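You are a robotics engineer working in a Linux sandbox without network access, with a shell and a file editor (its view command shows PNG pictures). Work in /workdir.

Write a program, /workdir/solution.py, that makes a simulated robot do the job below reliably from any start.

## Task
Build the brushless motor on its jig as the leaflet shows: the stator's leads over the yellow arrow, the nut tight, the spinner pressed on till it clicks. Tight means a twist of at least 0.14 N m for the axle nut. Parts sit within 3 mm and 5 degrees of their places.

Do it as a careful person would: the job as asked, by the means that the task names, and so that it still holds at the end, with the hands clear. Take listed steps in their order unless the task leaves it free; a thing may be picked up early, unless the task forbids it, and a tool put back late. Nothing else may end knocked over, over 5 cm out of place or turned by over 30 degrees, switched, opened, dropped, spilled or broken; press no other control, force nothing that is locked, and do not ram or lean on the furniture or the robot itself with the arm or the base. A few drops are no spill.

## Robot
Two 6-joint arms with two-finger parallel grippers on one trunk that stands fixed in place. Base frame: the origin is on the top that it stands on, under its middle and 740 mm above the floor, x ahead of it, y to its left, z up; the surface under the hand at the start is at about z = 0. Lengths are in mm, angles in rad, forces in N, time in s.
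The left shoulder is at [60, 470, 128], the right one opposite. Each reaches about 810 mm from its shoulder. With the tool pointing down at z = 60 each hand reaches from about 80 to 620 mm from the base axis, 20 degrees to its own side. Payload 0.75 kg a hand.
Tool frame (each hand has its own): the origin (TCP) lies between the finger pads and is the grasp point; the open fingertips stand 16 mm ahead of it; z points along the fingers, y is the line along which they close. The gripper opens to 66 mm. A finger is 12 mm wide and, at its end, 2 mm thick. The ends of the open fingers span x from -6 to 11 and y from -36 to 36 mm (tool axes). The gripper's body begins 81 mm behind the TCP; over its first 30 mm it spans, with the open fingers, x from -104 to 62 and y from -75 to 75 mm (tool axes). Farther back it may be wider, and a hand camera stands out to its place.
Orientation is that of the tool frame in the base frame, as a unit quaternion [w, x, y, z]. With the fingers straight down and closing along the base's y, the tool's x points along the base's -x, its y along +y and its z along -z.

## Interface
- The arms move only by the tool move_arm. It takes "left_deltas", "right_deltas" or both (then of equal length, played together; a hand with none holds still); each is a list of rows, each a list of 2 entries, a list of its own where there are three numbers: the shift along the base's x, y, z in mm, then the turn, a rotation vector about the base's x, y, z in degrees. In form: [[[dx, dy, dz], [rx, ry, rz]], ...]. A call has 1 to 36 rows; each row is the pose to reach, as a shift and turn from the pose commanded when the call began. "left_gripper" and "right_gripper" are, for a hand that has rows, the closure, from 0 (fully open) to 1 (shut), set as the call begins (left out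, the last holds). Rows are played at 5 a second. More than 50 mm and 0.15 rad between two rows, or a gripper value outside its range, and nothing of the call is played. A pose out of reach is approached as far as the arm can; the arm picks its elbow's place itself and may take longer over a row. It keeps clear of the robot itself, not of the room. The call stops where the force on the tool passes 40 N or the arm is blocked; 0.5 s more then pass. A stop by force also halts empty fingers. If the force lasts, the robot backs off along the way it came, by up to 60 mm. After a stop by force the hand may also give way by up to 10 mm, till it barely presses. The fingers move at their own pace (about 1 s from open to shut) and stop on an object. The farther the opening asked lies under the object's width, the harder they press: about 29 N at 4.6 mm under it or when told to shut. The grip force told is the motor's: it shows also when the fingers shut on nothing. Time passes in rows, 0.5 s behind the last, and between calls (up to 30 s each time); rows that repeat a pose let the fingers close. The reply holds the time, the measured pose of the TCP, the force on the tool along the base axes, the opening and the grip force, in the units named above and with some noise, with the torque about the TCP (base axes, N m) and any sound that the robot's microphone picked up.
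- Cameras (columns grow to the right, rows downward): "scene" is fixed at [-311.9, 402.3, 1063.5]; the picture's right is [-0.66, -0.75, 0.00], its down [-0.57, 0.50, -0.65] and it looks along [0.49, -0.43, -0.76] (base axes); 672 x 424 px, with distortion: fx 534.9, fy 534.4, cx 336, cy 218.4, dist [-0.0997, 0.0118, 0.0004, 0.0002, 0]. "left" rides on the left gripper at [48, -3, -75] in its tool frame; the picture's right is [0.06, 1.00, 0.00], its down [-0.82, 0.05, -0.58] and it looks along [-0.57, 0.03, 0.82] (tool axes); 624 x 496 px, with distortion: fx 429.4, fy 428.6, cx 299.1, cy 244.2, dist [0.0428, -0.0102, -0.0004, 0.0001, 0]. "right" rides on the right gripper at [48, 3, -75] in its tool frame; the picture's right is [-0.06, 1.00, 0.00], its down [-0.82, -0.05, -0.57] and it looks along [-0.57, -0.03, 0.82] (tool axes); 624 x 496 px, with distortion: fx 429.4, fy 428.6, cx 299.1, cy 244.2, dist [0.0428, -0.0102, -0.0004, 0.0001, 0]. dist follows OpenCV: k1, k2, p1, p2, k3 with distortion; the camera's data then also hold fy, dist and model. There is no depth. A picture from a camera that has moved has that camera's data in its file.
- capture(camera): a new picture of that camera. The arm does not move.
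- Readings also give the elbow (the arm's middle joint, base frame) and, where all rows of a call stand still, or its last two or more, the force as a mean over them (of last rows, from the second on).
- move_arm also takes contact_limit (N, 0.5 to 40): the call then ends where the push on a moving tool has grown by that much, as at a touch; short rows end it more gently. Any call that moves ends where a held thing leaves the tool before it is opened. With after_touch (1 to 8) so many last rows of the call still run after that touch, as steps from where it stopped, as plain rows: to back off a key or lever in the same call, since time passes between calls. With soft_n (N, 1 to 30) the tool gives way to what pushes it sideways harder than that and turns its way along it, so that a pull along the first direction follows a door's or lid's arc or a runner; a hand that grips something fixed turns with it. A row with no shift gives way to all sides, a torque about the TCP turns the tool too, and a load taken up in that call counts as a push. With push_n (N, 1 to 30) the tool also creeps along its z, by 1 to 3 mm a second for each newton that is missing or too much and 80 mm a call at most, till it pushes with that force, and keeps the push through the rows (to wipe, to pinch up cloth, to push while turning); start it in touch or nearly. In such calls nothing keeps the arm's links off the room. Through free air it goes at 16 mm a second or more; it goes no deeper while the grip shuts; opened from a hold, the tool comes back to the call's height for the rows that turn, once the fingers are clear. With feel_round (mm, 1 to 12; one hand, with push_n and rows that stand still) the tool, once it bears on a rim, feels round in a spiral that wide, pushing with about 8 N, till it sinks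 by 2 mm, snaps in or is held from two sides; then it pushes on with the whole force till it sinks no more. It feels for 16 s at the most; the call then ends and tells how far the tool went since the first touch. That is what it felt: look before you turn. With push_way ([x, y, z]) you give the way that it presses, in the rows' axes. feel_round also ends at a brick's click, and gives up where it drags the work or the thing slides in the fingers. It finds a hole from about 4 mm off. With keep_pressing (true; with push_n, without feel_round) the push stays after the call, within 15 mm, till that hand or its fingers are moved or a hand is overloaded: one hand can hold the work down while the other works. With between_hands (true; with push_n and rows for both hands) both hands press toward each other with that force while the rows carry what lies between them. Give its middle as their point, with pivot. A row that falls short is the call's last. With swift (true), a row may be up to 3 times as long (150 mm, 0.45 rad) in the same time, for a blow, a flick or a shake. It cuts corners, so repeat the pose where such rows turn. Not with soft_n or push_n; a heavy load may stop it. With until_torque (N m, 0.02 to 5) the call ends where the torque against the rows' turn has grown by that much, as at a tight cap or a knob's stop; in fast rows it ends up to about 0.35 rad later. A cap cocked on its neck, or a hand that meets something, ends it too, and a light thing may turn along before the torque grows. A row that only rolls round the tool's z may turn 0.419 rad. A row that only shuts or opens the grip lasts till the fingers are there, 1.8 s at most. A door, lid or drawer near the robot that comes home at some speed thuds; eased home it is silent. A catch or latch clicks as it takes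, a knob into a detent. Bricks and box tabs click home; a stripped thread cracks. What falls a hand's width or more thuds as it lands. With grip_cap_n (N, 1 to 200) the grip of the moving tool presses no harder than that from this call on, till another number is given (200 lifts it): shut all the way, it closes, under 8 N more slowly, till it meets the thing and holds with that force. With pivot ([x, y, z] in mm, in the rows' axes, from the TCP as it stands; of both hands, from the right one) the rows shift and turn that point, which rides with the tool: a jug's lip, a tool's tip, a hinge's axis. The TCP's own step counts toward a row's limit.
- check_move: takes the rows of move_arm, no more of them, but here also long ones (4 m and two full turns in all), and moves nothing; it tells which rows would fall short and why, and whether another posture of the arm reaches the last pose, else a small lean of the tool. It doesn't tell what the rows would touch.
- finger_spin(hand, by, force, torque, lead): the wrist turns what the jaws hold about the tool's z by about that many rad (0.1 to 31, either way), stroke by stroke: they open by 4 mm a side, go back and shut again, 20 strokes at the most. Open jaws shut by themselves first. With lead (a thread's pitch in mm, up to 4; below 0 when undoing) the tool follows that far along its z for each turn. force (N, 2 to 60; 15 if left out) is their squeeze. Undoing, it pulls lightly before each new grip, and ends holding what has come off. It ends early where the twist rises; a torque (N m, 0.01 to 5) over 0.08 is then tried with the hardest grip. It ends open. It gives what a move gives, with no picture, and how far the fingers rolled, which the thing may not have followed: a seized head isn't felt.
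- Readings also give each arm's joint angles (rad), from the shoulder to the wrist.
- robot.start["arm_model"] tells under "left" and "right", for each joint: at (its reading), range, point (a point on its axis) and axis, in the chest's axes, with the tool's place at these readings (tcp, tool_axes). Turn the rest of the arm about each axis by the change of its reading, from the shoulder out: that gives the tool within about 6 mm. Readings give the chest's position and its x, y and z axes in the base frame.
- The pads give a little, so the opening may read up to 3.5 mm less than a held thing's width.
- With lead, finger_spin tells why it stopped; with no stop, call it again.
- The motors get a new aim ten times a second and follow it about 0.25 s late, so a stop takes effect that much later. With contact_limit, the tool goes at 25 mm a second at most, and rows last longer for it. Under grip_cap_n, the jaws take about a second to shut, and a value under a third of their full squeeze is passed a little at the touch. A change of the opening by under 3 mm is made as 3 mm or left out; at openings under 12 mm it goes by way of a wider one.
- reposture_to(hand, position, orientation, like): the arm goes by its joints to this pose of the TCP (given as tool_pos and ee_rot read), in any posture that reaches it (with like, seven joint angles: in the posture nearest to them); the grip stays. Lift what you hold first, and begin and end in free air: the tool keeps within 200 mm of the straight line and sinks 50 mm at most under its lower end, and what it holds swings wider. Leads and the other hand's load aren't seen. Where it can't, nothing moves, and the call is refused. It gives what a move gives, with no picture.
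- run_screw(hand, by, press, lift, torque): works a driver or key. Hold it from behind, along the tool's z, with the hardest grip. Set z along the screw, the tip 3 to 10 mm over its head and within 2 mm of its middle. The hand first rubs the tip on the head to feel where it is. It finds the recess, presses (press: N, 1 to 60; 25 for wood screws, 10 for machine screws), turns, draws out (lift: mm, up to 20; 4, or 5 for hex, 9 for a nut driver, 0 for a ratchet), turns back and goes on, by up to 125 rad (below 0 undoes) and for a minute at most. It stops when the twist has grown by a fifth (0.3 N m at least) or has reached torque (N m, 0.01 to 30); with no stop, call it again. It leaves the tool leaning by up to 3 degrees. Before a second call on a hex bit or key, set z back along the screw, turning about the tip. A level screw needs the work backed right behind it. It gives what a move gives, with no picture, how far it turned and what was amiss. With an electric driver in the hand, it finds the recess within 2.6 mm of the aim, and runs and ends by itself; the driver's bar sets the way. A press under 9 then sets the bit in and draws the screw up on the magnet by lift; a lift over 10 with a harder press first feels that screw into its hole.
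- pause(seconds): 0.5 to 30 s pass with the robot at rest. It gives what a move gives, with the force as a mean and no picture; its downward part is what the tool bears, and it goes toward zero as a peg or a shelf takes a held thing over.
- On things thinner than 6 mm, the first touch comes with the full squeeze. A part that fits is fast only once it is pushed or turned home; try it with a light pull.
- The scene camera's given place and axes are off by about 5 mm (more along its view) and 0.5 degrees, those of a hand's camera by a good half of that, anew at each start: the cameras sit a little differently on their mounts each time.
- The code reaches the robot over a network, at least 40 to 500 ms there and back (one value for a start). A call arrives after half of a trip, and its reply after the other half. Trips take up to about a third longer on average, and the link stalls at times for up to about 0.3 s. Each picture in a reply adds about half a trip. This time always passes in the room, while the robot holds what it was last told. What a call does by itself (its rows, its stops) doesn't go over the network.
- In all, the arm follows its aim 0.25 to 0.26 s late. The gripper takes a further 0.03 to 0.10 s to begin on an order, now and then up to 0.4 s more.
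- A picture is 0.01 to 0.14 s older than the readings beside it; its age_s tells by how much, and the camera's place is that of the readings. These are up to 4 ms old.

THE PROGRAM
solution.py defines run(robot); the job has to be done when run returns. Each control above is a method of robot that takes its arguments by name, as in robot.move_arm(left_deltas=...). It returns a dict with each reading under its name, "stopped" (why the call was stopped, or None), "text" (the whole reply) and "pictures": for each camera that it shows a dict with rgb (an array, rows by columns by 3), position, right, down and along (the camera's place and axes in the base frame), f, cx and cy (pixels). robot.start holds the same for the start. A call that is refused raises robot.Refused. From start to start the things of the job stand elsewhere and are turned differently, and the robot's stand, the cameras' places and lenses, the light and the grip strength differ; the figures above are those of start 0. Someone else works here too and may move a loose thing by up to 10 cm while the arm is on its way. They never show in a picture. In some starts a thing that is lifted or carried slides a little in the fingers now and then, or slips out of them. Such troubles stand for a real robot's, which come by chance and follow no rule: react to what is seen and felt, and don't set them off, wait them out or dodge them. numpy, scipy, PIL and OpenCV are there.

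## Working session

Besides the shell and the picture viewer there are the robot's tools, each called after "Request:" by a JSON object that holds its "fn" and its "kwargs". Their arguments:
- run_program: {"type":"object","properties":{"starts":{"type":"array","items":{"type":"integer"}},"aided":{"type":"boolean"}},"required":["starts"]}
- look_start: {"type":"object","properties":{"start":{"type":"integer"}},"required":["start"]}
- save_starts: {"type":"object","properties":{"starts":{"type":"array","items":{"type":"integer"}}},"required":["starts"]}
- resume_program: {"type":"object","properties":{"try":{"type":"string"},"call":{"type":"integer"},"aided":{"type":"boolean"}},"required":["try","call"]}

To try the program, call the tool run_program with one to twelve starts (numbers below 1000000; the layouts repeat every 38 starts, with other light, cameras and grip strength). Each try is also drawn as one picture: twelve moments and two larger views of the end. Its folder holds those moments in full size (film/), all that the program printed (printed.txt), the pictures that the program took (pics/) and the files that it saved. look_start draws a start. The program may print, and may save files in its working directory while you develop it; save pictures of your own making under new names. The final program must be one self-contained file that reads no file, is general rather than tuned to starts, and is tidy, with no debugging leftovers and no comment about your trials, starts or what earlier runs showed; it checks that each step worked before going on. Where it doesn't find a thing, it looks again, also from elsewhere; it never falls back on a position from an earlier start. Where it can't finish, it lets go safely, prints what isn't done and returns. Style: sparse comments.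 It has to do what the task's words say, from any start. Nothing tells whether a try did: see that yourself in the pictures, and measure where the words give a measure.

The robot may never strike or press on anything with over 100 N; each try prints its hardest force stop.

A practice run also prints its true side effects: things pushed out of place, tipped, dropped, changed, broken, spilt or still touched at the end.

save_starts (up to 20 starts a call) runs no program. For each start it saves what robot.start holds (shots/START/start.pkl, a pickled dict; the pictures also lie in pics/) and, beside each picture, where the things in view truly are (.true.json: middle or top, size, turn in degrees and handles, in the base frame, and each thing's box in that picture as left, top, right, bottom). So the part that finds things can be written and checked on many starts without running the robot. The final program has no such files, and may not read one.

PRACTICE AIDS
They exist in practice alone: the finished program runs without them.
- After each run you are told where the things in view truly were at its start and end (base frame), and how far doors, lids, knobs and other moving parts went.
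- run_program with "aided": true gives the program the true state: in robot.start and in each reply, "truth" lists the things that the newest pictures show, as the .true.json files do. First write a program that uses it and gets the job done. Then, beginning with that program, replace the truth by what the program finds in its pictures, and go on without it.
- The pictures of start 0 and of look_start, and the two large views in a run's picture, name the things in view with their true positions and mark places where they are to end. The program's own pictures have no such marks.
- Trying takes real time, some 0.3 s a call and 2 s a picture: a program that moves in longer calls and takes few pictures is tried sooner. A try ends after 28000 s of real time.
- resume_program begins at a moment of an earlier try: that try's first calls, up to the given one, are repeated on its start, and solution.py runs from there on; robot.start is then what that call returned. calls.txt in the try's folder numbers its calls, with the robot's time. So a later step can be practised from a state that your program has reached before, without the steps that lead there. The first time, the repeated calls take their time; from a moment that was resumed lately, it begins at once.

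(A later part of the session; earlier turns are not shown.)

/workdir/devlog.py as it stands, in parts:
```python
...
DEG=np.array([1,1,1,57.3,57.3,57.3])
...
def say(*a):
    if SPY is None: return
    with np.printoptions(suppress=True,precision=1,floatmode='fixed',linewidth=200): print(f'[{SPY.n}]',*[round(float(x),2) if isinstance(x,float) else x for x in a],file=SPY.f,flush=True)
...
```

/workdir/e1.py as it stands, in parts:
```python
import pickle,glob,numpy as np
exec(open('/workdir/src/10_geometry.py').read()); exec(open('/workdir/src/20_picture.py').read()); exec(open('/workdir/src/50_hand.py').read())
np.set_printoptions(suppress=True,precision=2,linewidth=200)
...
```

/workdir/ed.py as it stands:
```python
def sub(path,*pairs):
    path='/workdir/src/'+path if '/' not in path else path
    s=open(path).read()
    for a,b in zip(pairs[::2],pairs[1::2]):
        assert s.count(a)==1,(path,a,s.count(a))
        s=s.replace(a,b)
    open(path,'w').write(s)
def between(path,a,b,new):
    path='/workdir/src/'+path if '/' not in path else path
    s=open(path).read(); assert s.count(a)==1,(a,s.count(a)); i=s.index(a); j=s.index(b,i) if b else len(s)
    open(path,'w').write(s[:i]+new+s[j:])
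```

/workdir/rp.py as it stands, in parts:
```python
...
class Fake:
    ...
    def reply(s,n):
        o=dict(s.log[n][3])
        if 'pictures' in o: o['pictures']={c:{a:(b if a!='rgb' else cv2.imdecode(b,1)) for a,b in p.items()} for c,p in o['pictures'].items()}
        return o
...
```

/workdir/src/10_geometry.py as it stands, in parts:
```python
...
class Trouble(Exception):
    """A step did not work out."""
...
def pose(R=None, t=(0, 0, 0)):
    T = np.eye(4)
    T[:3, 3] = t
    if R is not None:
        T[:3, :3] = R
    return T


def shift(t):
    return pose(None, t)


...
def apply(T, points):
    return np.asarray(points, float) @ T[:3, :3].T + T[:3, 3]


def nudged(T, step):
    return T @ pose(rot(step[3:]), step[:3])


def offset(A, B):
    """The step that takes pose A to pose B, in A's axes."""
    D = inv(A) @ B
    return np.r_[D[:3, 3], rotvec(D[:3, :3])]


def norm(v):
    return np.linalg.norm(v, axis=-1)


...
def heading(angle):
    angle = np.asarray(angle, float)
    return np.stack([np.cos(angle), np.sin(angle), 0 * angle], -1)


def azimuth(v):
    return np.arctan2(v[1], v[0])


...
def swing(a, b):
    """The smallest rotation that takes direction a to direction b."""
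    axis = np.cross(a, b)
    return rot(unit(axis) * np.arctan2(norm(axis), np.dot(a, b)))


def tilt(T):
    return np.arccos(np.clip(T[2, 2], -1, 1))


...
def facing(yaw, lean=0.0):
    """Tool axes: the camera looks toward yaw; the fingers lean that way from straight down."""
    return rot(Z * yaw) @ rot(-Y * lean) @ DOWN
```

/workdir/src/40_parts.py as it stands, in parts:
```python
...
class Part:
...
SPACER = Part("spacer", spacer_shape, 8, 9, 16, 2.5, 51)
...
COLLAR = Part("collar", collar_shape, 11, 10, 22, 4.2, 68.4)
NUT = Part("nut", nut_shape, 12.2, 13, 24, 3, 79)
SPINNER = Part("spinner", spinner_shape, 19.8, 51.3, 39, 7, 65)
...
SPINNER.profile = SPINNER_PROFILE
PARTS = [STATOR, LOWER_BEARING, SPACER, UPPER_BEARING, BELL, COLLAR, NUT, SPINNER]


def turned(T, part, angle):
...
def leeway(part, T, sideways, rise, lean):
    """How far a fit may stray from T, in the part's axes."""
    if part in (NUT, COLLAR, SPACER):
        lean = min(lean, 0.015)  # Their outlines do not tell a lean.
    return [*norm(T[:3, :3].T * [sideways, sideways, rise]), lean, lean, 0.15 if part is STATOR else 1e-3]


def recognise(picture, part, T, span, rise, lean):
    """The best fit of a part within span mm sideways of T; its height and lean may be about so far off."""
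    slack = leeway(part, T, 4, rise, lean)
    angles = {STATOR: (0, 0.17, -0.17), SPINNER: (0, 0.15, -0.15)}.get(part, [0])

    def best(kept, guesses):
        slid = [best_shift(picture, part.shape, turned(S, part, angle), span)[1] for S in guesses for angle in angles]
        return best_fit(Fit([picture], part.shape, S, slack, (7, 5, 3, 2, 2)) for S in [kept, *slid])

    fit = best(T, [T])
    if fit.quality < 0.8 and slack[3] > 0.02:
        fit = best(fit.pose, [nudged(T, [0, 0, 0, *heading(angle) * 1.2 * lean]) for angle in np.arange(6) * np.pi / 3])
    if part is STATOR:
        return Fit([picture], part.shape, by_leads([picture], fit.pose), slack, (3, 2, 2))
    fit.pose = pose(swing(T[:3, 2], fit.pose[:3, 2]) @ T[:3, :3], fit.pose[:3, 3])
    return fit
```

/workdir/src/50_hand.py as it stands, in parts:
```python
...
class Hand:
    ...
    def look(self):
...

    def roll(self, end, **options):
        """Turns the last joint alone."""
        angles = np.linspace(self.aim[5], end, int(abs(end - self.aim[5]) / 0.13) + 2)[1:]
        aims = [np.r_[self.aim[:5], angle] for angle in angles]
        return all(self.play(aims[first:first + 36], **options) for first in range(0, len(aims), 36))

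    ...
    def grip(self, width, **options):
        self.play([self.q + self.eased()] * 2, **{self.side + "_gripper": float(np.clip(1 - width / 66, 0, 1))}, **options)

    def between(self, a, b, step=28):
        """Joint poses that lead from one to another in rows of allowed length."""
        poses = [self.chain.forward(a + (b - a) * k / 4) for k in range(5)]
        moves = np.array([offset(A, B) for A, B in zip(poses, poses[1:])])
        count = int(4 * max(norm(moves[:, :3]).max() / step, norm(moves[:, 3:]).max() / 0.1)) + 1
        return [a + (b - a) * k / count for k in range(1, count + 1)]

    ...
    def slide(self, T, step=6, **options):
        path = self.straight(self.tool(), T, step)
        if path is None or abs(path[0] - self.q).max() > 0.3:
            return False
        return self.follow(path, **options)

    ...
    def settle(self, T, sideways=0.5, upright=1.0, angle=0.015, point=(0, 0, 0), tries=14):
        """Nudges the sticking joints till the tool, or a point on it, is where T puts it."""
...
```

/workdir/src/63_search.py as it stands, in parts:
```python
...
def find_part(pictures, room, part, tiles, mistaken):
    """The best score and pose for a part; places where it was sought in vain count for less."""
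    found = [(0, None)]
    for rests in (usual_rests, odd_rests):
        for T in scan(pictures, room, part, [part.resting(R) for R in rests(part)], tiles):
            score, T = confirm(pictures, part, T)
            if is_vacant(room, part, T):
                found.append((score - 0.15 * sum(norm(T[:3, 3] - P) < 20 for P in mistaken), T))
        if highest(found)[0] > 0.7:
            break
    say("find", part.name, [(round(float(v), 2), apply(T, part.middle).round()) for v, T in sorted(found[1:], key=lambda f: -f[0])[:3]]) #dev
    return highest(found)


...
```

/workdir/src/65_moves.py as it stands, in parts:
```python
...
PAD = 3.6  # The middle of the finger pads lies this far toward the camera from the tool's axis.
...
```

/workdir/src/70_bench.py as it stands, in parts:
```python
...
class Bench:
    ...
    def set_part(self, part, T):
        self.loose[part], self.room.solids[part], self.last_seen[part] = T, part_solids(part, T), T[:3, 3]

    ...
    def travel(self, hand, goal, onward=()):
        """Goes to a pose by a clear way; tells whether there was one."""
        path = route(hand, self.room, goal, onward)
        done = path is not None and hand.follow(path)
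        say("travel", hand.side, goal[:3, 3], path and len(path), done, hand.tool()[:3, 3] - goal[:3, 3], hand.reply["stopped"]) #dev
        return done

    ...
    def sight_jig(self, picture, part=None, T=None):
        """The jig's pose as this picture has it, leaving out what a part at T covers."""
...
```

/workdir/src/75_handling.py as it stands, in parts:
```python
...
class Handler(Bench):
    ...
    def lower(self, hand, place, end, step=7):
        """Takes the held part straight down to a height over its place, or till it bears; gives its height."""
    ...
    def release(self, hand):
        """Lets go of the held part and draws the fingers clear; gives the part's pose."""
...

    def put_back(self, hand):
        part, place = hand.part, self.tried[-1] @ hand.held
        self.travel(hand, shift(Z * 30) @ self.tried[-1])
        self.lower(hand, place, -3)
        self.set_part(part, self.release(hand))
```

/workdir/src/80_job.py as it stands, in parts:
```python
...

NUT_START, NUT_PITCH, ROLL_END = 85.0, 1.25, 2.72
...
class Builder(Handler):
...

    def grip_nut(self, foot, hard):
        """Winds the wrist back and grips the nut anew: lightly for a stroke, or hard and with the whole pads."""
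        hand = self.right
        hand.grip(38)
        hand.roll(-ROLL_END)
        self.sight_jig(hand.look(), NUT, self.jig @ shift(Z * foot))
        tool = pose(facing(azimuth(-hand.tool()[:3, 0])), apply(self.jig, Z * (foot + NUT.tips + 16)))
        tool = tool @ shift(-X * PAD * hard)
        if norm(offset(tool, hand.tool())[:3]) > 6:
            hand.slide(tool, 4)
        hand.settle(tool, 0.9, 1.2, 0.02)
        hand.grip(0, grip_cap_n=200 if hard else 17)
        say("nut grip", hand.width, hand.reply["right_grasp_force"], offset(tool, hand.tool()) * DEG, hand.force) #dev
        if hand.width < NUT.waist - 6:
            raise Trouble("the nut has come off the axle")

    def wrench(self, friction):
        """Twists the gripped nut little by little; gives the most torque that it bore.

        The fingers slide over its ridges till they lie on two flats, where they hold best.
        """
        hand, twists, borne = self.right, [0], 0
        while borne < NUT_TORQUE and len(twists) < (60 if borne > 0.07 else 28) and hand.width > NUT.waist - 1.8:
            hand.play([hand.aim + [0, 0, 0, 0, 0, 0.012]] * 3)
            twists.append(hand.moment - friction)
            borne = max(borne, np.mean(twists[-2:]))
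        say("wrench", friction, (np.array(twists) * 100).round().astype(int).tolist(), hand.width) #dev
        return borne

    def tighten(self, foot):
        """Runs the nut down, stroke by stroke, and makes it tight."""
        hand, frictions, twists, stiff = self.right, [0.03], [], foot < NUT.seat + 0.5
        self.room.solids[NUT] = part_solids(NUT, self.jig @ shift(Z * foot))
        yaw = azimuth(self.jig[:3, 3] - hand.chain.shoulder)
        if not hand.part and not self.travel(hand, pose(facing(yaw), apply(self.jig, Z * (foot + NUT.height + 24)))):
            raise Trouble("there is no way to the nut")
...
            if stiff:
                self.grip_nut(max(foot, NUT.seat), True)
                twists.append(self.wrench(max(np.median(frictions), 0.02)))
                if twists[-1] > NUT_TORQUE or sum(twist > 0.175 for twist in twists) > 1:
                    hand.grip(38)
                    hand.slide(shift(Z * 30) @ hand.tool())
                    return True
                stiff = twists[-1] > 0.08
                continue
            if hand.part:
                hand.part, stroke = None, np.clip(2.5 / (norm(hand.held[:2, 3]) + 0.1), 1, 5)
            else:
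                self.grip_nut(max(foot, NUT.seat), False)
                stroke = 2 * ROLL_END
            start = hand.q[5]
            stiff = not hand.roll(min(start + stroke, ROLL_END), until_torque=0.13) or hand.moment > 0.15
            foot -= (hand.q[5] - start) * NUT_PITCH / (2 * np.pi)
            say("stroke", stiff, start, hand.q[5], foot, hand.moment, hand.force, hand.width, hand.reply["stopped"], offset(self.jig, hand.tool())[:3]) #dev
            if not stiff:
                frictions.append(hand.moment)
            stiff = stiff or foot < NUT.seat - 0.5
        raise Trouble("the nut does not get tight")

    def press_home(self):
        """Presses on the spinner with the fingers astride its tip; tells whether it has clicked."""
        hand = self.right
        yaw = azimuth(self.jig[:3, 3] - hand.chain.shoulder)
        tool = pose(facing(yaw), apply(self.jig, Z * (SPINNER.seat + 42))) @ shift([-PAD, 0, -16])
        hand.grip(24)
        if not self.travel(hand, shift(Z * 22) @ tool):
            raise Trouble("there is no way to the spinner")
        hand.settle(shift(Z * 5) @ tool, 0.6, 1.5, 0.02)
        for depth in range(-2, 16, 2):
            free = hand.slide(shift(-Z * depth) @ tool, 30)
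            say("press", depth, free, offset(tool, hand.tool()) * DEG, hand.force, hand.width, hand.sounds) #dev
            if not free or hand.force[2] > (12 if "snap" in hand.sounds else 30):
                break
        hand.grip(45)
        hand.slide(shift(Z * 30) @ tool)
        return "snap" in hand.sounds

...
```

```bash
cd /workdir && python3 - <<'E'
from ed import *
sub('50_hand.py','''    def roll(self, end, **options):
        """Turns the last joint alone."""
        angles = np.linspace(self.aim[5], end, int(abs(end - self.aim[5]) / 0.13) + 2)[1:]
''','''    def roll(self, end, step=0.148, **options):
        """Turns the last joint alone."""
        angles = np.linspace(self.aim[5], end, int(abs(end - self.aim[5]) / step) + 2)[1:]
''')
between('80_job.py','    def grip_nut','    def wrench','''    def grip_nut(self, foot, hard):
        """Winds the wrist back and grips the nut anew: lightly for a stroke, or hard and with the whole pads."""
        hand = self.right
        hand.grip(40)
        hand.roll(-ROLL_END)
        self.sight_jig(hand.look(), NUT, self.jig @ shift(Z * foot))
        tool = pose(facing(azimuth(-hand.tool()[:3, 0])), apply(self.jig, Z * (foot + NUT.tips + 16)))
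        tool = tool @ shift(-X * PAD * hard)
        if norm((tool - hand.tool())[:2, 3]) > 5:
            hand.slide(shift(Z * (hand.tool() - tool)[2, 3]) @ tool, 4)
        if norm((tool - hand.tool())[:3, 3]) > 6:
            hand.slide(tool, 4)
        hand.settle(tool, 0.9, 1.2, 0.02)
        hand.grip(0, grip_cap_n=200 if hard else 17)
        say("nut grip", hand.width, hand.reply["right_grasp_force"], offset(tool, hand.tool()) * DEG, hand.force) #dev
        if hand.width < NUT.waist - 6:
            raise Trouble("the nut has come off the axle")

    def leave_nut(self):
        self.right.grip(44)
        self.right.slide(shift(Z * 22) @ self.right.tool())

    def stroke(self, angle, step):
        """Turns the gripped nut on; gives how far, and whether it has met resistance."""
        hand, start = self.right, self.right.aim[5]
        free = hand.roll(min(start + angle, start + 35.9 * step, ROLL_END), step, until_torque=0.13)
        say("stroke", free, start, hand.q[5], hand.moment, hand.force, hand.width, offset(self.jig, hand.tool())[:3]) #dev
        return hand.q[5] - start, not free or hand.moment > 0.15 or hand.width < NUT.waist - 1.5

''')
between('80_job.py','        while foot > NUT.seat - 3','    def press_home','''        while foot > NUT.seat - 3 and len(twists) < 4:
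            if stiff:
                self.grip_nut(max(foot, NUT.seat), True)
                twists.append(self.wrench(max(np.median(frictions), 0.02)))
                self.leave_nut()
                if twists[-1] > NUT_TORQUE or sum(twist > 0.17 for twist in twists) > 1:
                    return True
                stiff = twists[-1] > 0.08
                continue
            if hand.part:
                hand.part, angle = None, np.clip(2.5 / (norm(hand.held[:2, 3]) + 0.1), 1, 5)
            else:
                self.grip_nut(max(foot, NUT.seat), False)
                angle = 2 * ROLL_END
            angle, stiff = self.stroke(angle, 0.148 if foot > NUT.seat + 1.8 else 0.08)
            foot -= angle * NUT_PITCH / (2 * np.pi)
            say("foot", foot) #dev
            if not stiff:
                frictions.append(hand.moment)
            if stiff := stiff or foot < NUT.seat - 0.5:
                self.leave_nut()
        raise Trouble("the nut does not get tight")

''')
sub('80_job.py','85.0, 1.25, 2.72','85.0, 1.25, 2.68')
between('75_handling.py','    def put_back',None,'''    def put_back(self, hand):
        """Returns the held part to where it was taken from, or else lowers it straight down."""
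        part, place = hand.part, self.tried[-1] @ hand.held
        if not self.travel(hand, shift(Z * 30) @ self.tried[-1]):
            place = hand.tool() @ hand.held
            place[2, 3] = 0
        self.lower(hand, place, -3)
        self.set_part(part, self.release(hand))
''')
sub('40_parts.py','''    if fit.quality < 0.8 and slack[3] > 0.02:
        fit = best(fit.pose, [nudged(T, [0, 0, 0, *heading(angle) * 1.2 * lean]) for angle in np.arange(6) * np.pi / 3])
''','''    if fit.quality < 0.8 and (lean > 0.1 or part not in PLAIN):
        other = best(fit.pose, [nudged(T, [0, 0, 0, *heading(k * np.pi / 3) * 1.2 * lean]) for k in range(6)])
        fit = other if other.score > fit.score + 0.08 * (part in PLAIN) else fit
    if part in PLAIN and 0.03 < tilt(fit.pose) < 0.6 and lean > 0.1:
        level = pose(swing(fit.pose[:3, 2], Z) @ fit.pose[:3, :3], apply(fit.pose, part.middle) - part.middle)
        other = best(level, [level])
        fit = other if other.score > fit.score - 0.04 else fit
''','''    if part in (NUT, COLLAR, SPACER):
        lean = min(lean, 0.015)  # Their outlines do not tell a lean.
''','''    if part in PLAIN:
        lean = min(lean, 0.015)
''','''COLLAR, NUT, SPINNER]
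''','''COLLAR, NUT, SPINNER]
PLAIN = (SPACER, COLLAR, NUT)  # Their outlines hardly tell a lean.
''')
sub('63_search.py','''    for rests in (usual_rests, odd_rests):''','''    for rests, doubt in ((usual_rests, 0), (odd_rests, 0.06)):''','found.append((score - 0.15','found.append((score - doubt - 0.15')
E
X='\] (cal|flaws|board|leaflet|down|find|found) ' W=150 ./dv.sh 022_start77 96 125; X='\] (cal|flaws|board|leaflet|down|find|found) ' W=150 ./dv.sh 022_start70 423 470
```

```text
[96] ===== stator
[99] travel right [150.0   5.8  94.3] 26 True [-2.0  0.5  1.9] None
[100] locate stator 71 0.99 [-0.1 -1.0 -1.0  0.2  1.7 -0.3] truth [ 0.5  2.2 -0. ] T1/0
[100] grasps [(2.9, 30, 61), (4.4, 30, 55)]
[103] travel right [142.0  57.1  52.4] 24 True [ 1.8 -0.2 -0.4] None
[104] take stator 88 1.0 [-0.4  1.1 -0.2  0.1  0.1  0.3] truth [0.3 0.8 0.1] T1/0
[106] take stator 85 0.98 [-0.0  0.1  0.6  0.2  0.1  0.0] truth [0.2 0.7 0.7] T0/0
[107] settled False [-3.2 -2.7 -9.5 -1.1 -0.0  0.4] [ 5.3  1.3 13.5]
[107] TROUBLE the fingers met something beside the stator
[112] travel right [150.6   6.5  93.7] 24 True [-2.3 -2.6 -4.8] None
[113] locate stator 71 0.99 [ 0.5 -0.0 -0.7  0.0 -0.1  0.1] truth [ 0.2  2.2 -0.3] T1/0
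[113] grasps [(4.9, 30, 61), (6.4, 30, 55)]
[113] shift right False 5 [(4.9, 30, 61), (5.5, 30, 61), (6.2, 38, 61), (6.4, 30, 55), (6.9, 30, 55), (7.6, 38, 55), (7.8, 38, 55), (8.3, 38, 55)]
[113] shift left False 5 [(2.5, 22, 61), (2.8, 22, 61), (2.8, 22, 61), (2.9, 22, 61), (3.3, 22, 61), (3.5, 30, 61), (3.5, 30, 61), (3.7, 30, 61), (3.8
[116] travel right [142.0  56.9  52.4] 24 True [1.0 0.6 0.4] None
[117] take stator 87 0.99 [-0.3  1.0 -0.0  0.1  0.4  0.2] truth [0.2 0.8 0.3] T0/0
[119] take stator 91 0.99 [ 0.1 -0.3  0.3  0.1 -0.1  0.1] truth [0.3 1.1 0.6] T0/0
[423] jig 63 0.9 [ 0.6  0.1 -1.1 -0.2  0.1 -0.1]
[423] inspect nut 72 0.8 [-0.4 -0.5  1.9  0.1 -0.3  0.0] truth [ 0.3 -0.2  1.4] T0/0
[423] ===== spinner
[426] travel right [ 130.9 -264.7  110.6] 21 True [-1.7 -1.5  0.0] None
[427] locate spinner 62 0.98 [ 0.7  1.2  2.2 -3.7 -0.2  0.0] truth [-0.2  0.5  0.7] T89/91
[427] grasps [(6.7, 32, 54), (7.5, 32, 54), (7.7, 25, 54), (8.1, 25, 54), (8.2, 32, 48), (9.0, 19, 54), (9.1, 25, 48), (9.2, 37, 54), (9.6, 25, 48), (
[430] travel right [ 105.3 -264.4   60.0] 14 True [ 2.2 -1.0 -0.1] None
[431] take spinner 54 1.0 [ 0.1  0.4  0.5  2.4 -0.2 -0.0] truth [-0.2  0.   0.3] T92/91
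[433] take spinner 55 1.0 [-0.3 -0.3 -0.3  0.4  0.1 -0.0] truth [-0.6  0.2  0. ] T92/91
[436] settled True [-0.6 -0.5  0.3  0.1  0.3 -0.4] [-0.2 -2.2  2.4]
[437] gripped 36.7 32.9 [ 0.0 -0.6  0.3 -0.1  0.4 -0.3] [-1.8  0.4  0.0]
[439] hold spinner 36.7 12 0.34 [-4.8 -2.1  5.4  0.7  8.9  0.0] truth [ 1.1 -3.4 11.9] T97/124
[439] TROUBLE the spinner has turned in the hand
[441] travel right [159.0 -88.9  59.2] 11 True [  0.1  -5.9 -11.4] None
[450] travel right [ 155.7 -134.4  114.5] 11 True [ 0.5 -1.4 -3.4] None
[451] locate spinner 65 0.97 [ 1.1 -1.2  5.7 -0.3 -1.0 -0.0] truth [0.1 0.1 1.1] T90/91
[451] grasps [(5.6, 37, 54), (6.2, 30, 54), (6.7, 30, 54), (6.9, 32, 54), (7.1, 22, 54), (7.3, 22, 54), (7.7, 25, 54), (8.0, 15, 54), (8.2, 32, 54), (
[454] travel right [ 173.0 -112.2   58.1] 15 True [ 1.7 -5.3 -3.6] None
[455] take spinner 58 0.98 [-0.0 -0.1 -0.9  2.0  1.4  0.0] truth [-0.   1.1  0.1] T92/91
[457] take spinner 51 0.96 [-0.1  0.0  0.5 -0.7 -0.0 -0.0] truth [0.2 0.7 0.4] T91/91
[458] settled True [-0.3  0.2 -0.5  0.3  0.0  0.2] [-1.0 -2.4  2.9]
[459] gripped 36.4 32.9 [ 0.4 -0.2 -0.6  0.3  0.2  0.3] [ 1.0  1.1 -0.2]
[461] hold spinner 36.4 37 1.0 [ 0.2  0.8 -0.2  0.2  0.8  0.0] truth [-0.1  0.8  1. ] T91/91
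[463] travel right [ 313.9 -136.5  122.6] 28 True [ -4.7  -2.4 -10.3] None
[464] hold spinner 36.4 38 1.0 [-0.0  0.1  0.2 -0.1  0.0  0.0] truth [ 0.2 -0.6  2.3] T6/6
[464] jig 48 0.92 [-0.8 -0.0  0.2  0.0  0.1 -0.1]
[464] miss [-5.2 -2.9 -0.4 -2.3  5.4  0.7]
```

```bash
cd /workdir && wc -l src/* && ls
```

```text
  113 src/10_geometry.py
  249 src/20_picture.py
   71 src/30_jig.py
  151 src/40_parts.py
  310 src/50_hand.py
  131 src/60_room.py
   86 src/62_scene.py
  102 src/63_search.py
  202 src/65_moves.py
  198 src/70_bench.py
  152 src/75_handling.py
  204 src/80_job.py
 1969 total
a10.py
a5.py
a6.py
a7.py
a8.py
a9.py
an1.py
an2.py
an3.py
an4.py
an5.py
arm0.py
arm1.py
b1.py
b2.py
base1.py
build.sh
c1.py
c10.py
c11.py
c12.py
c13.py
c2.py
c3.py
c4.py
c5.py
c6.py
c7.py
c8.py
c9.py
d1.py
d2.py
d3.py
d4.py
d5.py
d6.py
d7.py
devlog.py
ds.py
dv.sh
e1.py
e2.py
e3.py
e4.py
ed.py
f1.py
f2.py
f3.py
f4.py
fv.py
jig0.py
jig1.py
jig2.py
jigfit.pkl
jigfit2.pkl
jigfit3.pkl
kin.py
lg.py
mem.sh
mont.py
o1.py
o1a.txt
o1b.txt
o2.py
odd.py
p1.py
p2.py
p3.py
pics
probe.pkl
r1.py
r2.py
r3.py
rp.py
runs
s1.py
s2.py
s3.py
shots
slips.py
solution.py
src
start0
t1.py
t2.py
t3.py
t4.py
tab.py
v.py
v1.py
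v2.py
v3.py
vis.py
w1.py
```

```bash
cd /workdir && cat src/80_job.py
```

```text
# ---------------------------------------------------------------- the job

NUT_START, NUT_PITCH, ROLL_END = 85.0, 1.25, 2.68
NUT_TORQUE = 0.21  # More than the 0.14 N m asked for, as the reading is noisy.


class Builder(Handler):
    def inspect(self, part):
        """How far a part on the axle is off its seat; None if it is not on the axle."""
        hand, seat = self.right, OnAxle(np.eye(4), part).poses[0]
        hand.grip(66)
        pictures = []
        for first, lean in ((0.5, 0.1), (0, 0.5), (-1.2, 0.3)):
            picture = self.view(hand, apply(self.jig @ seat, part.middle), [(first + turn, lean, 175) for turn in TURNS])
            if picture:
                picture.pose = inv(self.sight_jig(picture, part, self.jig @ seat)) @ picture.pose
                pictures.append(picture)
            if len(pictures) > 1:
                fit = on_axle(pictures, part, seat)
                say("inspect", part.name, fit.hits, fit.quality, offset(seat, fit.pose) * DEG, "truth", truth(part, self.jig @ fit.pose)) #dev
                if fit.quality > 0.55:
                    self.set_part(part, self.jig @ fit.pose)
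                    return offset(seat, fit.pose)
        return None

    def line_up(self, on_jig, height):
        """Brings the held part to a height over its place on the jig; gives the place as last seen."""
        hand = self.right
        for _ in range(5):
            picture = hand.look()
            self.check_hold(hand, picture)
            place = self.sight_jig(picture, hand.part, hand.tool() @ hand.held) @ on_jig
            over = shift(Z * height) @ place
            miss = offset(over, hand.tool() @ hand.held)
            say("miss", miss * DEG) #dev
            if norm(miss[:2]) < 0.9 and abs(miss[2]) < 2 and norm(miss[3:5]) < 0.03 and abs(miss[5]) < 0.035:
                break
            if norm(miss[:3]) > 5 or norm(miss[3:]) > 0.06:
                hand.slide(over @ inv(hand.held), 4)
            hand.settle(over @ inv(hand.held), 0.6, 1.3, 0.015, hand.held[:3, 3])
        if norm(offset(over, hand.tool() @ hand.held)[:2]) > 3:
            raise Trouble(f"the {hand.part.name} cannot be lined up with the axle")
        return place

    def thread_on(self, part):
        """Lowers the held part over the axle till it rests."""
        hand, goal = self.right, OnAxle(self.jig, part)
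        rest = NUT_START - NUT.seat if part is NUT else 0
        on_jig = inv(self.jig) @ self.bring(hand, goal) @ shift(Z * rest)
        place = self.line_up(on_jig, goal.rise - rest - 10)
        gate = BOSS_TOP + 3.5 - STATOR.seat
        gap = self.lower(hand, place, gate + 1 if part is STATOR else -1)
        for _ in range(5):
            if gap < 3:
                return
            if part in (LOWER_BEARING, SPACER, UPPER_BEARING) and part.seat + gap < AXLE_TOP - 12:
                return  # It slides the rest of the way by itself.
            place = self.line_up(on_jig, gate if part is STATOR and gap < gate + 4 else gap + 4)
            gap = self.lower(hand, place, -1, 3)
        if gap >= 3:
            raise Trouble(f"the {part.name} does not go down the axle")

    def grip_nut(self, foot, hard):
        """Winds the wrist back and grips the nut anew: lightly for a stroke, or hard and with the whole pads."""
        hand = self.right
        hand.grip(40)
        hand.roll(-ROLL_END)
        self.sight_jig(hand.look(), NUT, self.jig @ shift(Z * foot))
        tool = pose(facing(azimuth(-hand.tool()[:3, 0])), apply(self.jig, Z * (foot + NUT.tips + 16)))
        tool = tool @ shift(-X * PAD * hard)
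        if norm((tool - hand.tool())[:2, 3]) > 5:
            hand.slide(shift(Z * (hand.tool() - tool)[2, 3]) @ tool, 4)
        if norm((tool - hand.tool())[:3, 3]) > 6:
            hand.slide(tool, 4)
        hand.settle(tool, 0.9, 1.2, 0.02)
        hand.grip(0, grip_cap_n=200 if hard else 17)
        say("nut grip", hand.width, hand.reply["right_grasp_force"], offset(tool, hand.tool()) * DEG, hand.force) #dev
        if hand.width < NUT.waist - 6:
            raise Trouble("the nut has come off the axle")

    def leave_nut(self):
        self.right.grip(44)
        self.right.slide(shift(Z * 22) @ self.right.tool())

    def stroke(self, angle, step):
        """Turns the gripped nut on; gives how far, and whether it has met resistance."""
        hand, start = self.right, self.right.aim[5]
        free = hand.roll(min(start + angle, start + 35.9 * step, ROLL_END), step, until_torque=0.13)
        say("stroke", free, start, hand.q[5], hand.moment, hand.force, hand.width, offset(self.jig, hand.tool())[:3]) #dev
        return hand.q[5] - start, not free or hand.moment > 0.15 or hand.width < NUT.waist - 1.5

    def wrench(self, friction):
        """Twists the gripped nut little by little; gives the most torque that it bore.

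        The fingers slide over its ridges till they lie on two flats, where they hold best.
        """
        hand, twists, borne = self.right, [0], 0
        while borne < NUT_TORQUE and len(twists) < (60 if borne > 0.07 else 28) and hand.width > NUT.waist - 1.8:
            hand.play([hand.aim + [0, 0, 0, 0, 0, 0.012]] * 3)
            twists.append(hand.moment - friction)
            borne = max(borne, np.mean(twists[-2:]))
        say("wrench", friction, (np.array(twists) * 100).round().astype(int).tolist(), hand.width) #dev
        return borne

    def tighten(self, foot):
        """Runs the nut down, stroke by stroke, and makes it tight."""
        hand, frictions, twists, stiff = self.right, [0.03], [], foot < NUT.seat + 0.5
        self.room.solids[NUT] = part_solids(NUT, self.jig @ shift(Z * foot))
        yaw = azimuth(self.jig[:3, 3] - hand.chain.shoulder)
        if not hand.part and not self.travel(hand, pose(facing(yaw), apply(self.jig, Z * (foot + NUT.height + 24)))):
            raise Trouble("there is no way to the nut")
        while foot > NUT.seat - 3 and len(twists) < 4:
            if stiff:
                self.grip_nut(max(foot, NUT.seat), True)
                twists.append(self.wrench(max(np.median(frictions), 0.02)))
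                self.leave_nut()
                if twists[-1] > NUT_TORQUE or sum(twist > 0.17 for twist in twists) > 1:
                    return True
                stiff = twists[-1] > 0.08
                continue
            if hand.part:
                hand.part, angle = None, np.clip(2.5 / (norm(hand.held[:2, 3]) + 0.1), 1, 5)
            else:
                self.grip_nut(max(foot, NUT.seat), False)
                angle = 2 * ROLL_END
            angle, stiff = self.stroke(angle, 0.148 if foot > NUT.seat + 1.8 else 0.08)
            foot -= angle * NUT_PITCH / (2 * np.pi)
            say("foot", foot) #dev
            if not stiff:
                frictions.append(hand.moment)
            if stiff := stiff or foot < NUT.seat - 0.5:
                self.leave_nut()
        raise Trouble("the nut does not get tight")

    def press_home(self):
        """Presses on the spinner with the fingers astride its tip; tells whether it has clicked."""
        hand = self.right
        yaw = azimuth(self.jig[:3, 3] - hand.chain.shoulder)
        tool = pose(facing(yaw), apply(self.jig, Z * (SPINNER.seat + 42))) @ shift([-PAD, 0, -16])
        hand.grip(24)
        if not self.travel(hand, shift(Z * 22) @ tool):
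            raise Trouble("there is no way to the spinner")
        hand.settle(shift(Z * 5) @ tool, 0.6, 1.5, 0.02)
        for depth in range(-2, 16, 2):
            free = hand.slide(shift(-Z * depth) @ tool, 30)
            say("press", depth, free, offset(tool, hand.tool()) * DEG, hand.force, hand.width, hand.sounds) #dev
            if not free or hand.force[2] > (12 if "snap" in hand.sounds else 30):
                break
        hand.grip(45)
        hand.slide(shift(Z * 30) @ tool)
        return "snap" in hand.sounds

    def put_on(self, part):
        """Fetches a part and leaves it on the axle; tells whether it is fast there."""
        self.fetch(part)
        self.right.sounds = ""
        self.thread_on(part)
        if part is NUT:
            return self.tighten(NUT_START)
        self.release(self.right)
        return part is not SPINNER

    def mount(self, part):
        """Goes on with a part till it is seen to sit right, and is fast if it has to be."""
        fast, trouble, self.tried = part not in (NUT, SPINNER), None, []
        for _ in range(12):
            try:
                if trouble:
                    self.recover(part)
                    trouble = None
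                miss = self.inspect(part) if self.tried and part not in self.loose else None
                loose_nut = (NUT_START - NUT.seat) * (part is NUT and not fast)
                if (miss is None or norm(miss[:2]) > 2.5 or not -3 < miss[2] < 3.3 + loose_nut
                        or norm(miss[3:5]) > 0.07 or part is STATOR and abs(miss[5]) > 0.07):
                    fast = part not in (NUT, SPINNER)
                    fast = self.put_on(part)
                elif not fast:
                    del self.loose[part]
                    fast = self.tighten(NUT.seat + max(miss[2] - 1, 0)) if part is NUT else self.press_home()
                else:
                    self.unset_part(part)
                    self.stack += [(radius, part.seat + low, part.seat + high) for radius, low, high in part.bulk]
                    return self.set_jig(self.jig)
            except (Trouble, self.robot.Refused) as error:
                say("TROUBLE", error) #dev
                trouble = error
        raise Lost(trouble or f"the {part.name} does not stay in its place")


def run(robot):
    builder, left_to_do = Builder(robot), list(PARTS)
    try:
        builder.look_round()
        while left_to_do:
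            mark(left_to_do[0].name, builder) #dev
            builder.mount(left_to_do[0])
            left_to_do.pop(0)
    except (Lost, Trouble, robot.Refused) as trouble:
        print(f"Stopped: {trouble}. Not done: {', '.join(part.name for part in left_to_do)}.")
    for step in (builder.free_hands, lambda: builder.park(builder.left), lambda: builder.park(builder.right)):
        with contextlib.suppress(Trouble, robot.Refused):
            step()
```

```bash
cd /workdir && cat src/75_handling.py
```

```text
# ---------------------------------------------------------------- handling

class Handler(Bench):
    """Takes, carries and sets down parts."""

    def __init__(self, robot):
        super().__init__(robot)
        self.tried = []

    def take(self, hand, part, options):
        """Grips a loose part by the first grasp that the arm can get to, and lifts it."""
        T = self.loose[part]
        for _, grasp, opening in options:
            hand.grip(opening)
            if self.travel(hand, T @ grasp @ shift(-Z * HOVER), [T @ grasp]):
                break
        else:
            self.tried += [T @ options[0][1], T @ options[-1][1]]
            raise Trouble(f"there is no way to the {part.name}")
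        self.tried.append(T @ grasp)
        for span, back in ((12, 5), (4, 0)):
            fit = recognise(hand.look(), part, T, span, 2, 0.08)
            say("take", part.name, fit.hits, fit.quality, offset(T, fit.pose) * DEG, "truth", truth(part, fit.pose)) #dev
            if fit.quality < 0.5:
                raise Trouble(f"the {part.name} is not where it was")
            T = fit.pose
            if back:
                hand.slide(T @ grasp @ shift(-Z * back))
        ok = hand.settle(T @ grasp, 0.9, 0.9, 0.025, (PAD, 0, 13))
        say("settled", ok, offset(T @ grasp, hand.tool()) * DEG, hand.force) #dev
        if norm(offset(T @ grasp, hand.tool())[:3]) > 3 or hand.is_pushed():
            raise Trouble(f"the fingers met something beside the {part.name}")
        hand.grip(0, grip_cap_n=200)
        say("gripped", hand.width, hand.reply[hand.side + "_grasp_force"], offset(T @ grasp, hand.tool()) * DEG, hand.force) #dev
        self.unset_part(part)
        hand.part, hand.held = part, inv(hand.tool()) @ T
        self.lift_clear(hand)
        self.check_hold(hand, hand.look())

    def lift_clear(self, hand):
        """Lifts the held part off what it lies on, and off the axle if it is round it."""
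        foot = (hand.tool() @ hand.held - self.jig)[:3, 3]
        hand.slide(shift(Z * max(28, (AXLE_TOP + 12 - foot[2]) * (norm(foot[:2]) < 20))) @ hand.tool())

    def check_hold(self, hand, picture):
        """Sees how the part now sits between the fingers."""
        part, tool = hand.part, hand.tool()
        fit = recognise(picture, part, tool @ hand.held, 6, 2.5, 0.08)
        if fit.quality < 0.6:
            fit = best_fit([fit, recognise(picture, part, tool @ hand.held, 12, 5, 0.25)])
        say("hold", part.name, hand.width, fit.hits, fit.quality, offset(hand.held, inv(tool) @ fit.pose) * DEG, "truth", truth(part, fit.pose)) #dev
        if fit.quality < 0.5:
            raise Trouble(f"the {part.name} has turned in the hand")
        hand.held = inv(tool) @ fit.pose

    def bring(self, hand, goal):
        """Carries the held part to above the best of a goal's poses, and gives that pose."""
        for _, place in best_places(hand, self.room, hand.part, hand.held, goal, 4):
            tool = place @ inv(hand.held)
            if self.travel(hand, shift(Z * goal.rise) @ tool, [tool]):
                return place
        raise Trouble(f"there is no way to take the {hand.part.name} down")

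    def lower(self, hand, place, end, step=7):
        """Takes the held part straight down to a height over its place, or till it bears; gives its height."""
        def height():
            return (hand.tool() @ hand.held - place)[2, 3]

        aim = height()
        while aim > end:
            aim = max(aim - (step if aim > 10 else min(step, 3.5)), end)
            free = hand.slide(shift(Z * aim) @ place @ inv(hand.held), 3)
            say("down", aim, free, offset(place, hand.tool() @ hand.held) * DEG, hand.force, hand.width, hand.reply["stopped"]) #dev
            if not free or hand.force[2] > 6.5 and height() > aim + 1.8:
                break
        return height()

    def release(self, hand):
        """Lets go of the held part and draws the fingers clear; gives the part's pose."""
        part, T = hand.part, hand.tool() @ hand.held
        hand.part = None
        hand.grip(min(66, part.breadth(inv(hand.held)) + 14))
        self.room.solids[part] = part_solids(part, T)
        hand.slide(shift(Z * (60 if part is SPINNER else 30)) @ hand.tool())
        return T

    def set_aside(self, hand, goal):
        part, place = hand.part, self.bring(hand, goal)
        self.lower(hand, place, -6)
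        self.set_part(part, self.release(hand))

    def fetch(self, part):
        """Takes a part in the right hand, shifting it first if it lies badly."""
        for shifts in range(4):
            T = self.locate(part)
            options = best_grasps(self.right, self.room, part, T, OnAxle(self.jig, part), self.tried)
            say("grasps", [(round(float(c), 1), round(float(np.degrees(slant(T @ g)))), o) for c, g, o in options]) #dev
            cost = options[0][0] - (5 if part is SPINNER else 0) if options else np.inf
            if options and (shifts or cost < 4.5) or not self.shift_part(part, cost - 2):
                if not options:
                    raise Trouble(f"neither hand can take the {part.name} where it lies")
                return self.take(self.right, part, options)
        raise Trouble(f"the {part.name} cannot be taken")

    def shift_part(self, part, limit):
        """Moves a part to where the right hand can take it well, if that costs less than a limit."""
        plans = []
        for hand, extra in ((self.right, 0), (self.left, 1.5)):
            for goal in asides(hand, self.room, part):
                options = best_grasps(hand, self.room, part, self.loose[part], goal, self.tried)
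                say("shift", hand.side, goal.lying, len(goal.spots), [(round(float(c), 1), round(float(np.degrees(slant(self.loose[part] @ g)))), o) for c, g, o in options]) #dev
                if options and options[0][0] + extra < limit:
                    plans.append((-options[0][0] - extra, hand, goal, options))
        if plans:
            _, hand, goal, options = highest(plans)
            self.ready(hand)
            self.take(hand, part, options)
            self.set_aside(hand, goal)
            self.ready(self.right)
        return bool(plans)

    def free_hands(self):
        """Sets down what a hand still holds and backs it away."""
        for hand in (self.left, self.right):
            if part := hand.part:
                self.lift_clear(hand)
                for goal in asides(hand, self.room, part):
                    if hand.part:
                        with contextlib.suppress(Trouble):
                            self.set_aside(hand, goal)
                if hand.part:
                    self.put_back(hand)
            elif hand.tool()[2, 3] < 150:
                hand.grip(min(66, hand.width + 12))
                hand.slide(hand.tool() @ shift(-Z * HOVER))

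    def recover(self, part):
        if part not in self.loose:
            self.last_seen[part] = min((hand.tool()[:3, 3] for hand in (self.left, self.right)), key=lambda P: P[2])
        self.free_hands()
        self.ready(self.right)

    def put_back(self, hand):
        """Returns the held part to where it was taken from, or else lowers it straight down."""
        part, place = hand.part, self.tried[-1] @ hand.held
        if not self.travel(hand, shift(Z * 30) @ self.tried[-1]):
            place = hand.tool() @ hand.held
            place[2, 3] = 0
        self.lower(hand, place, -3)
        self.set_part(part, self.release(hand))
```

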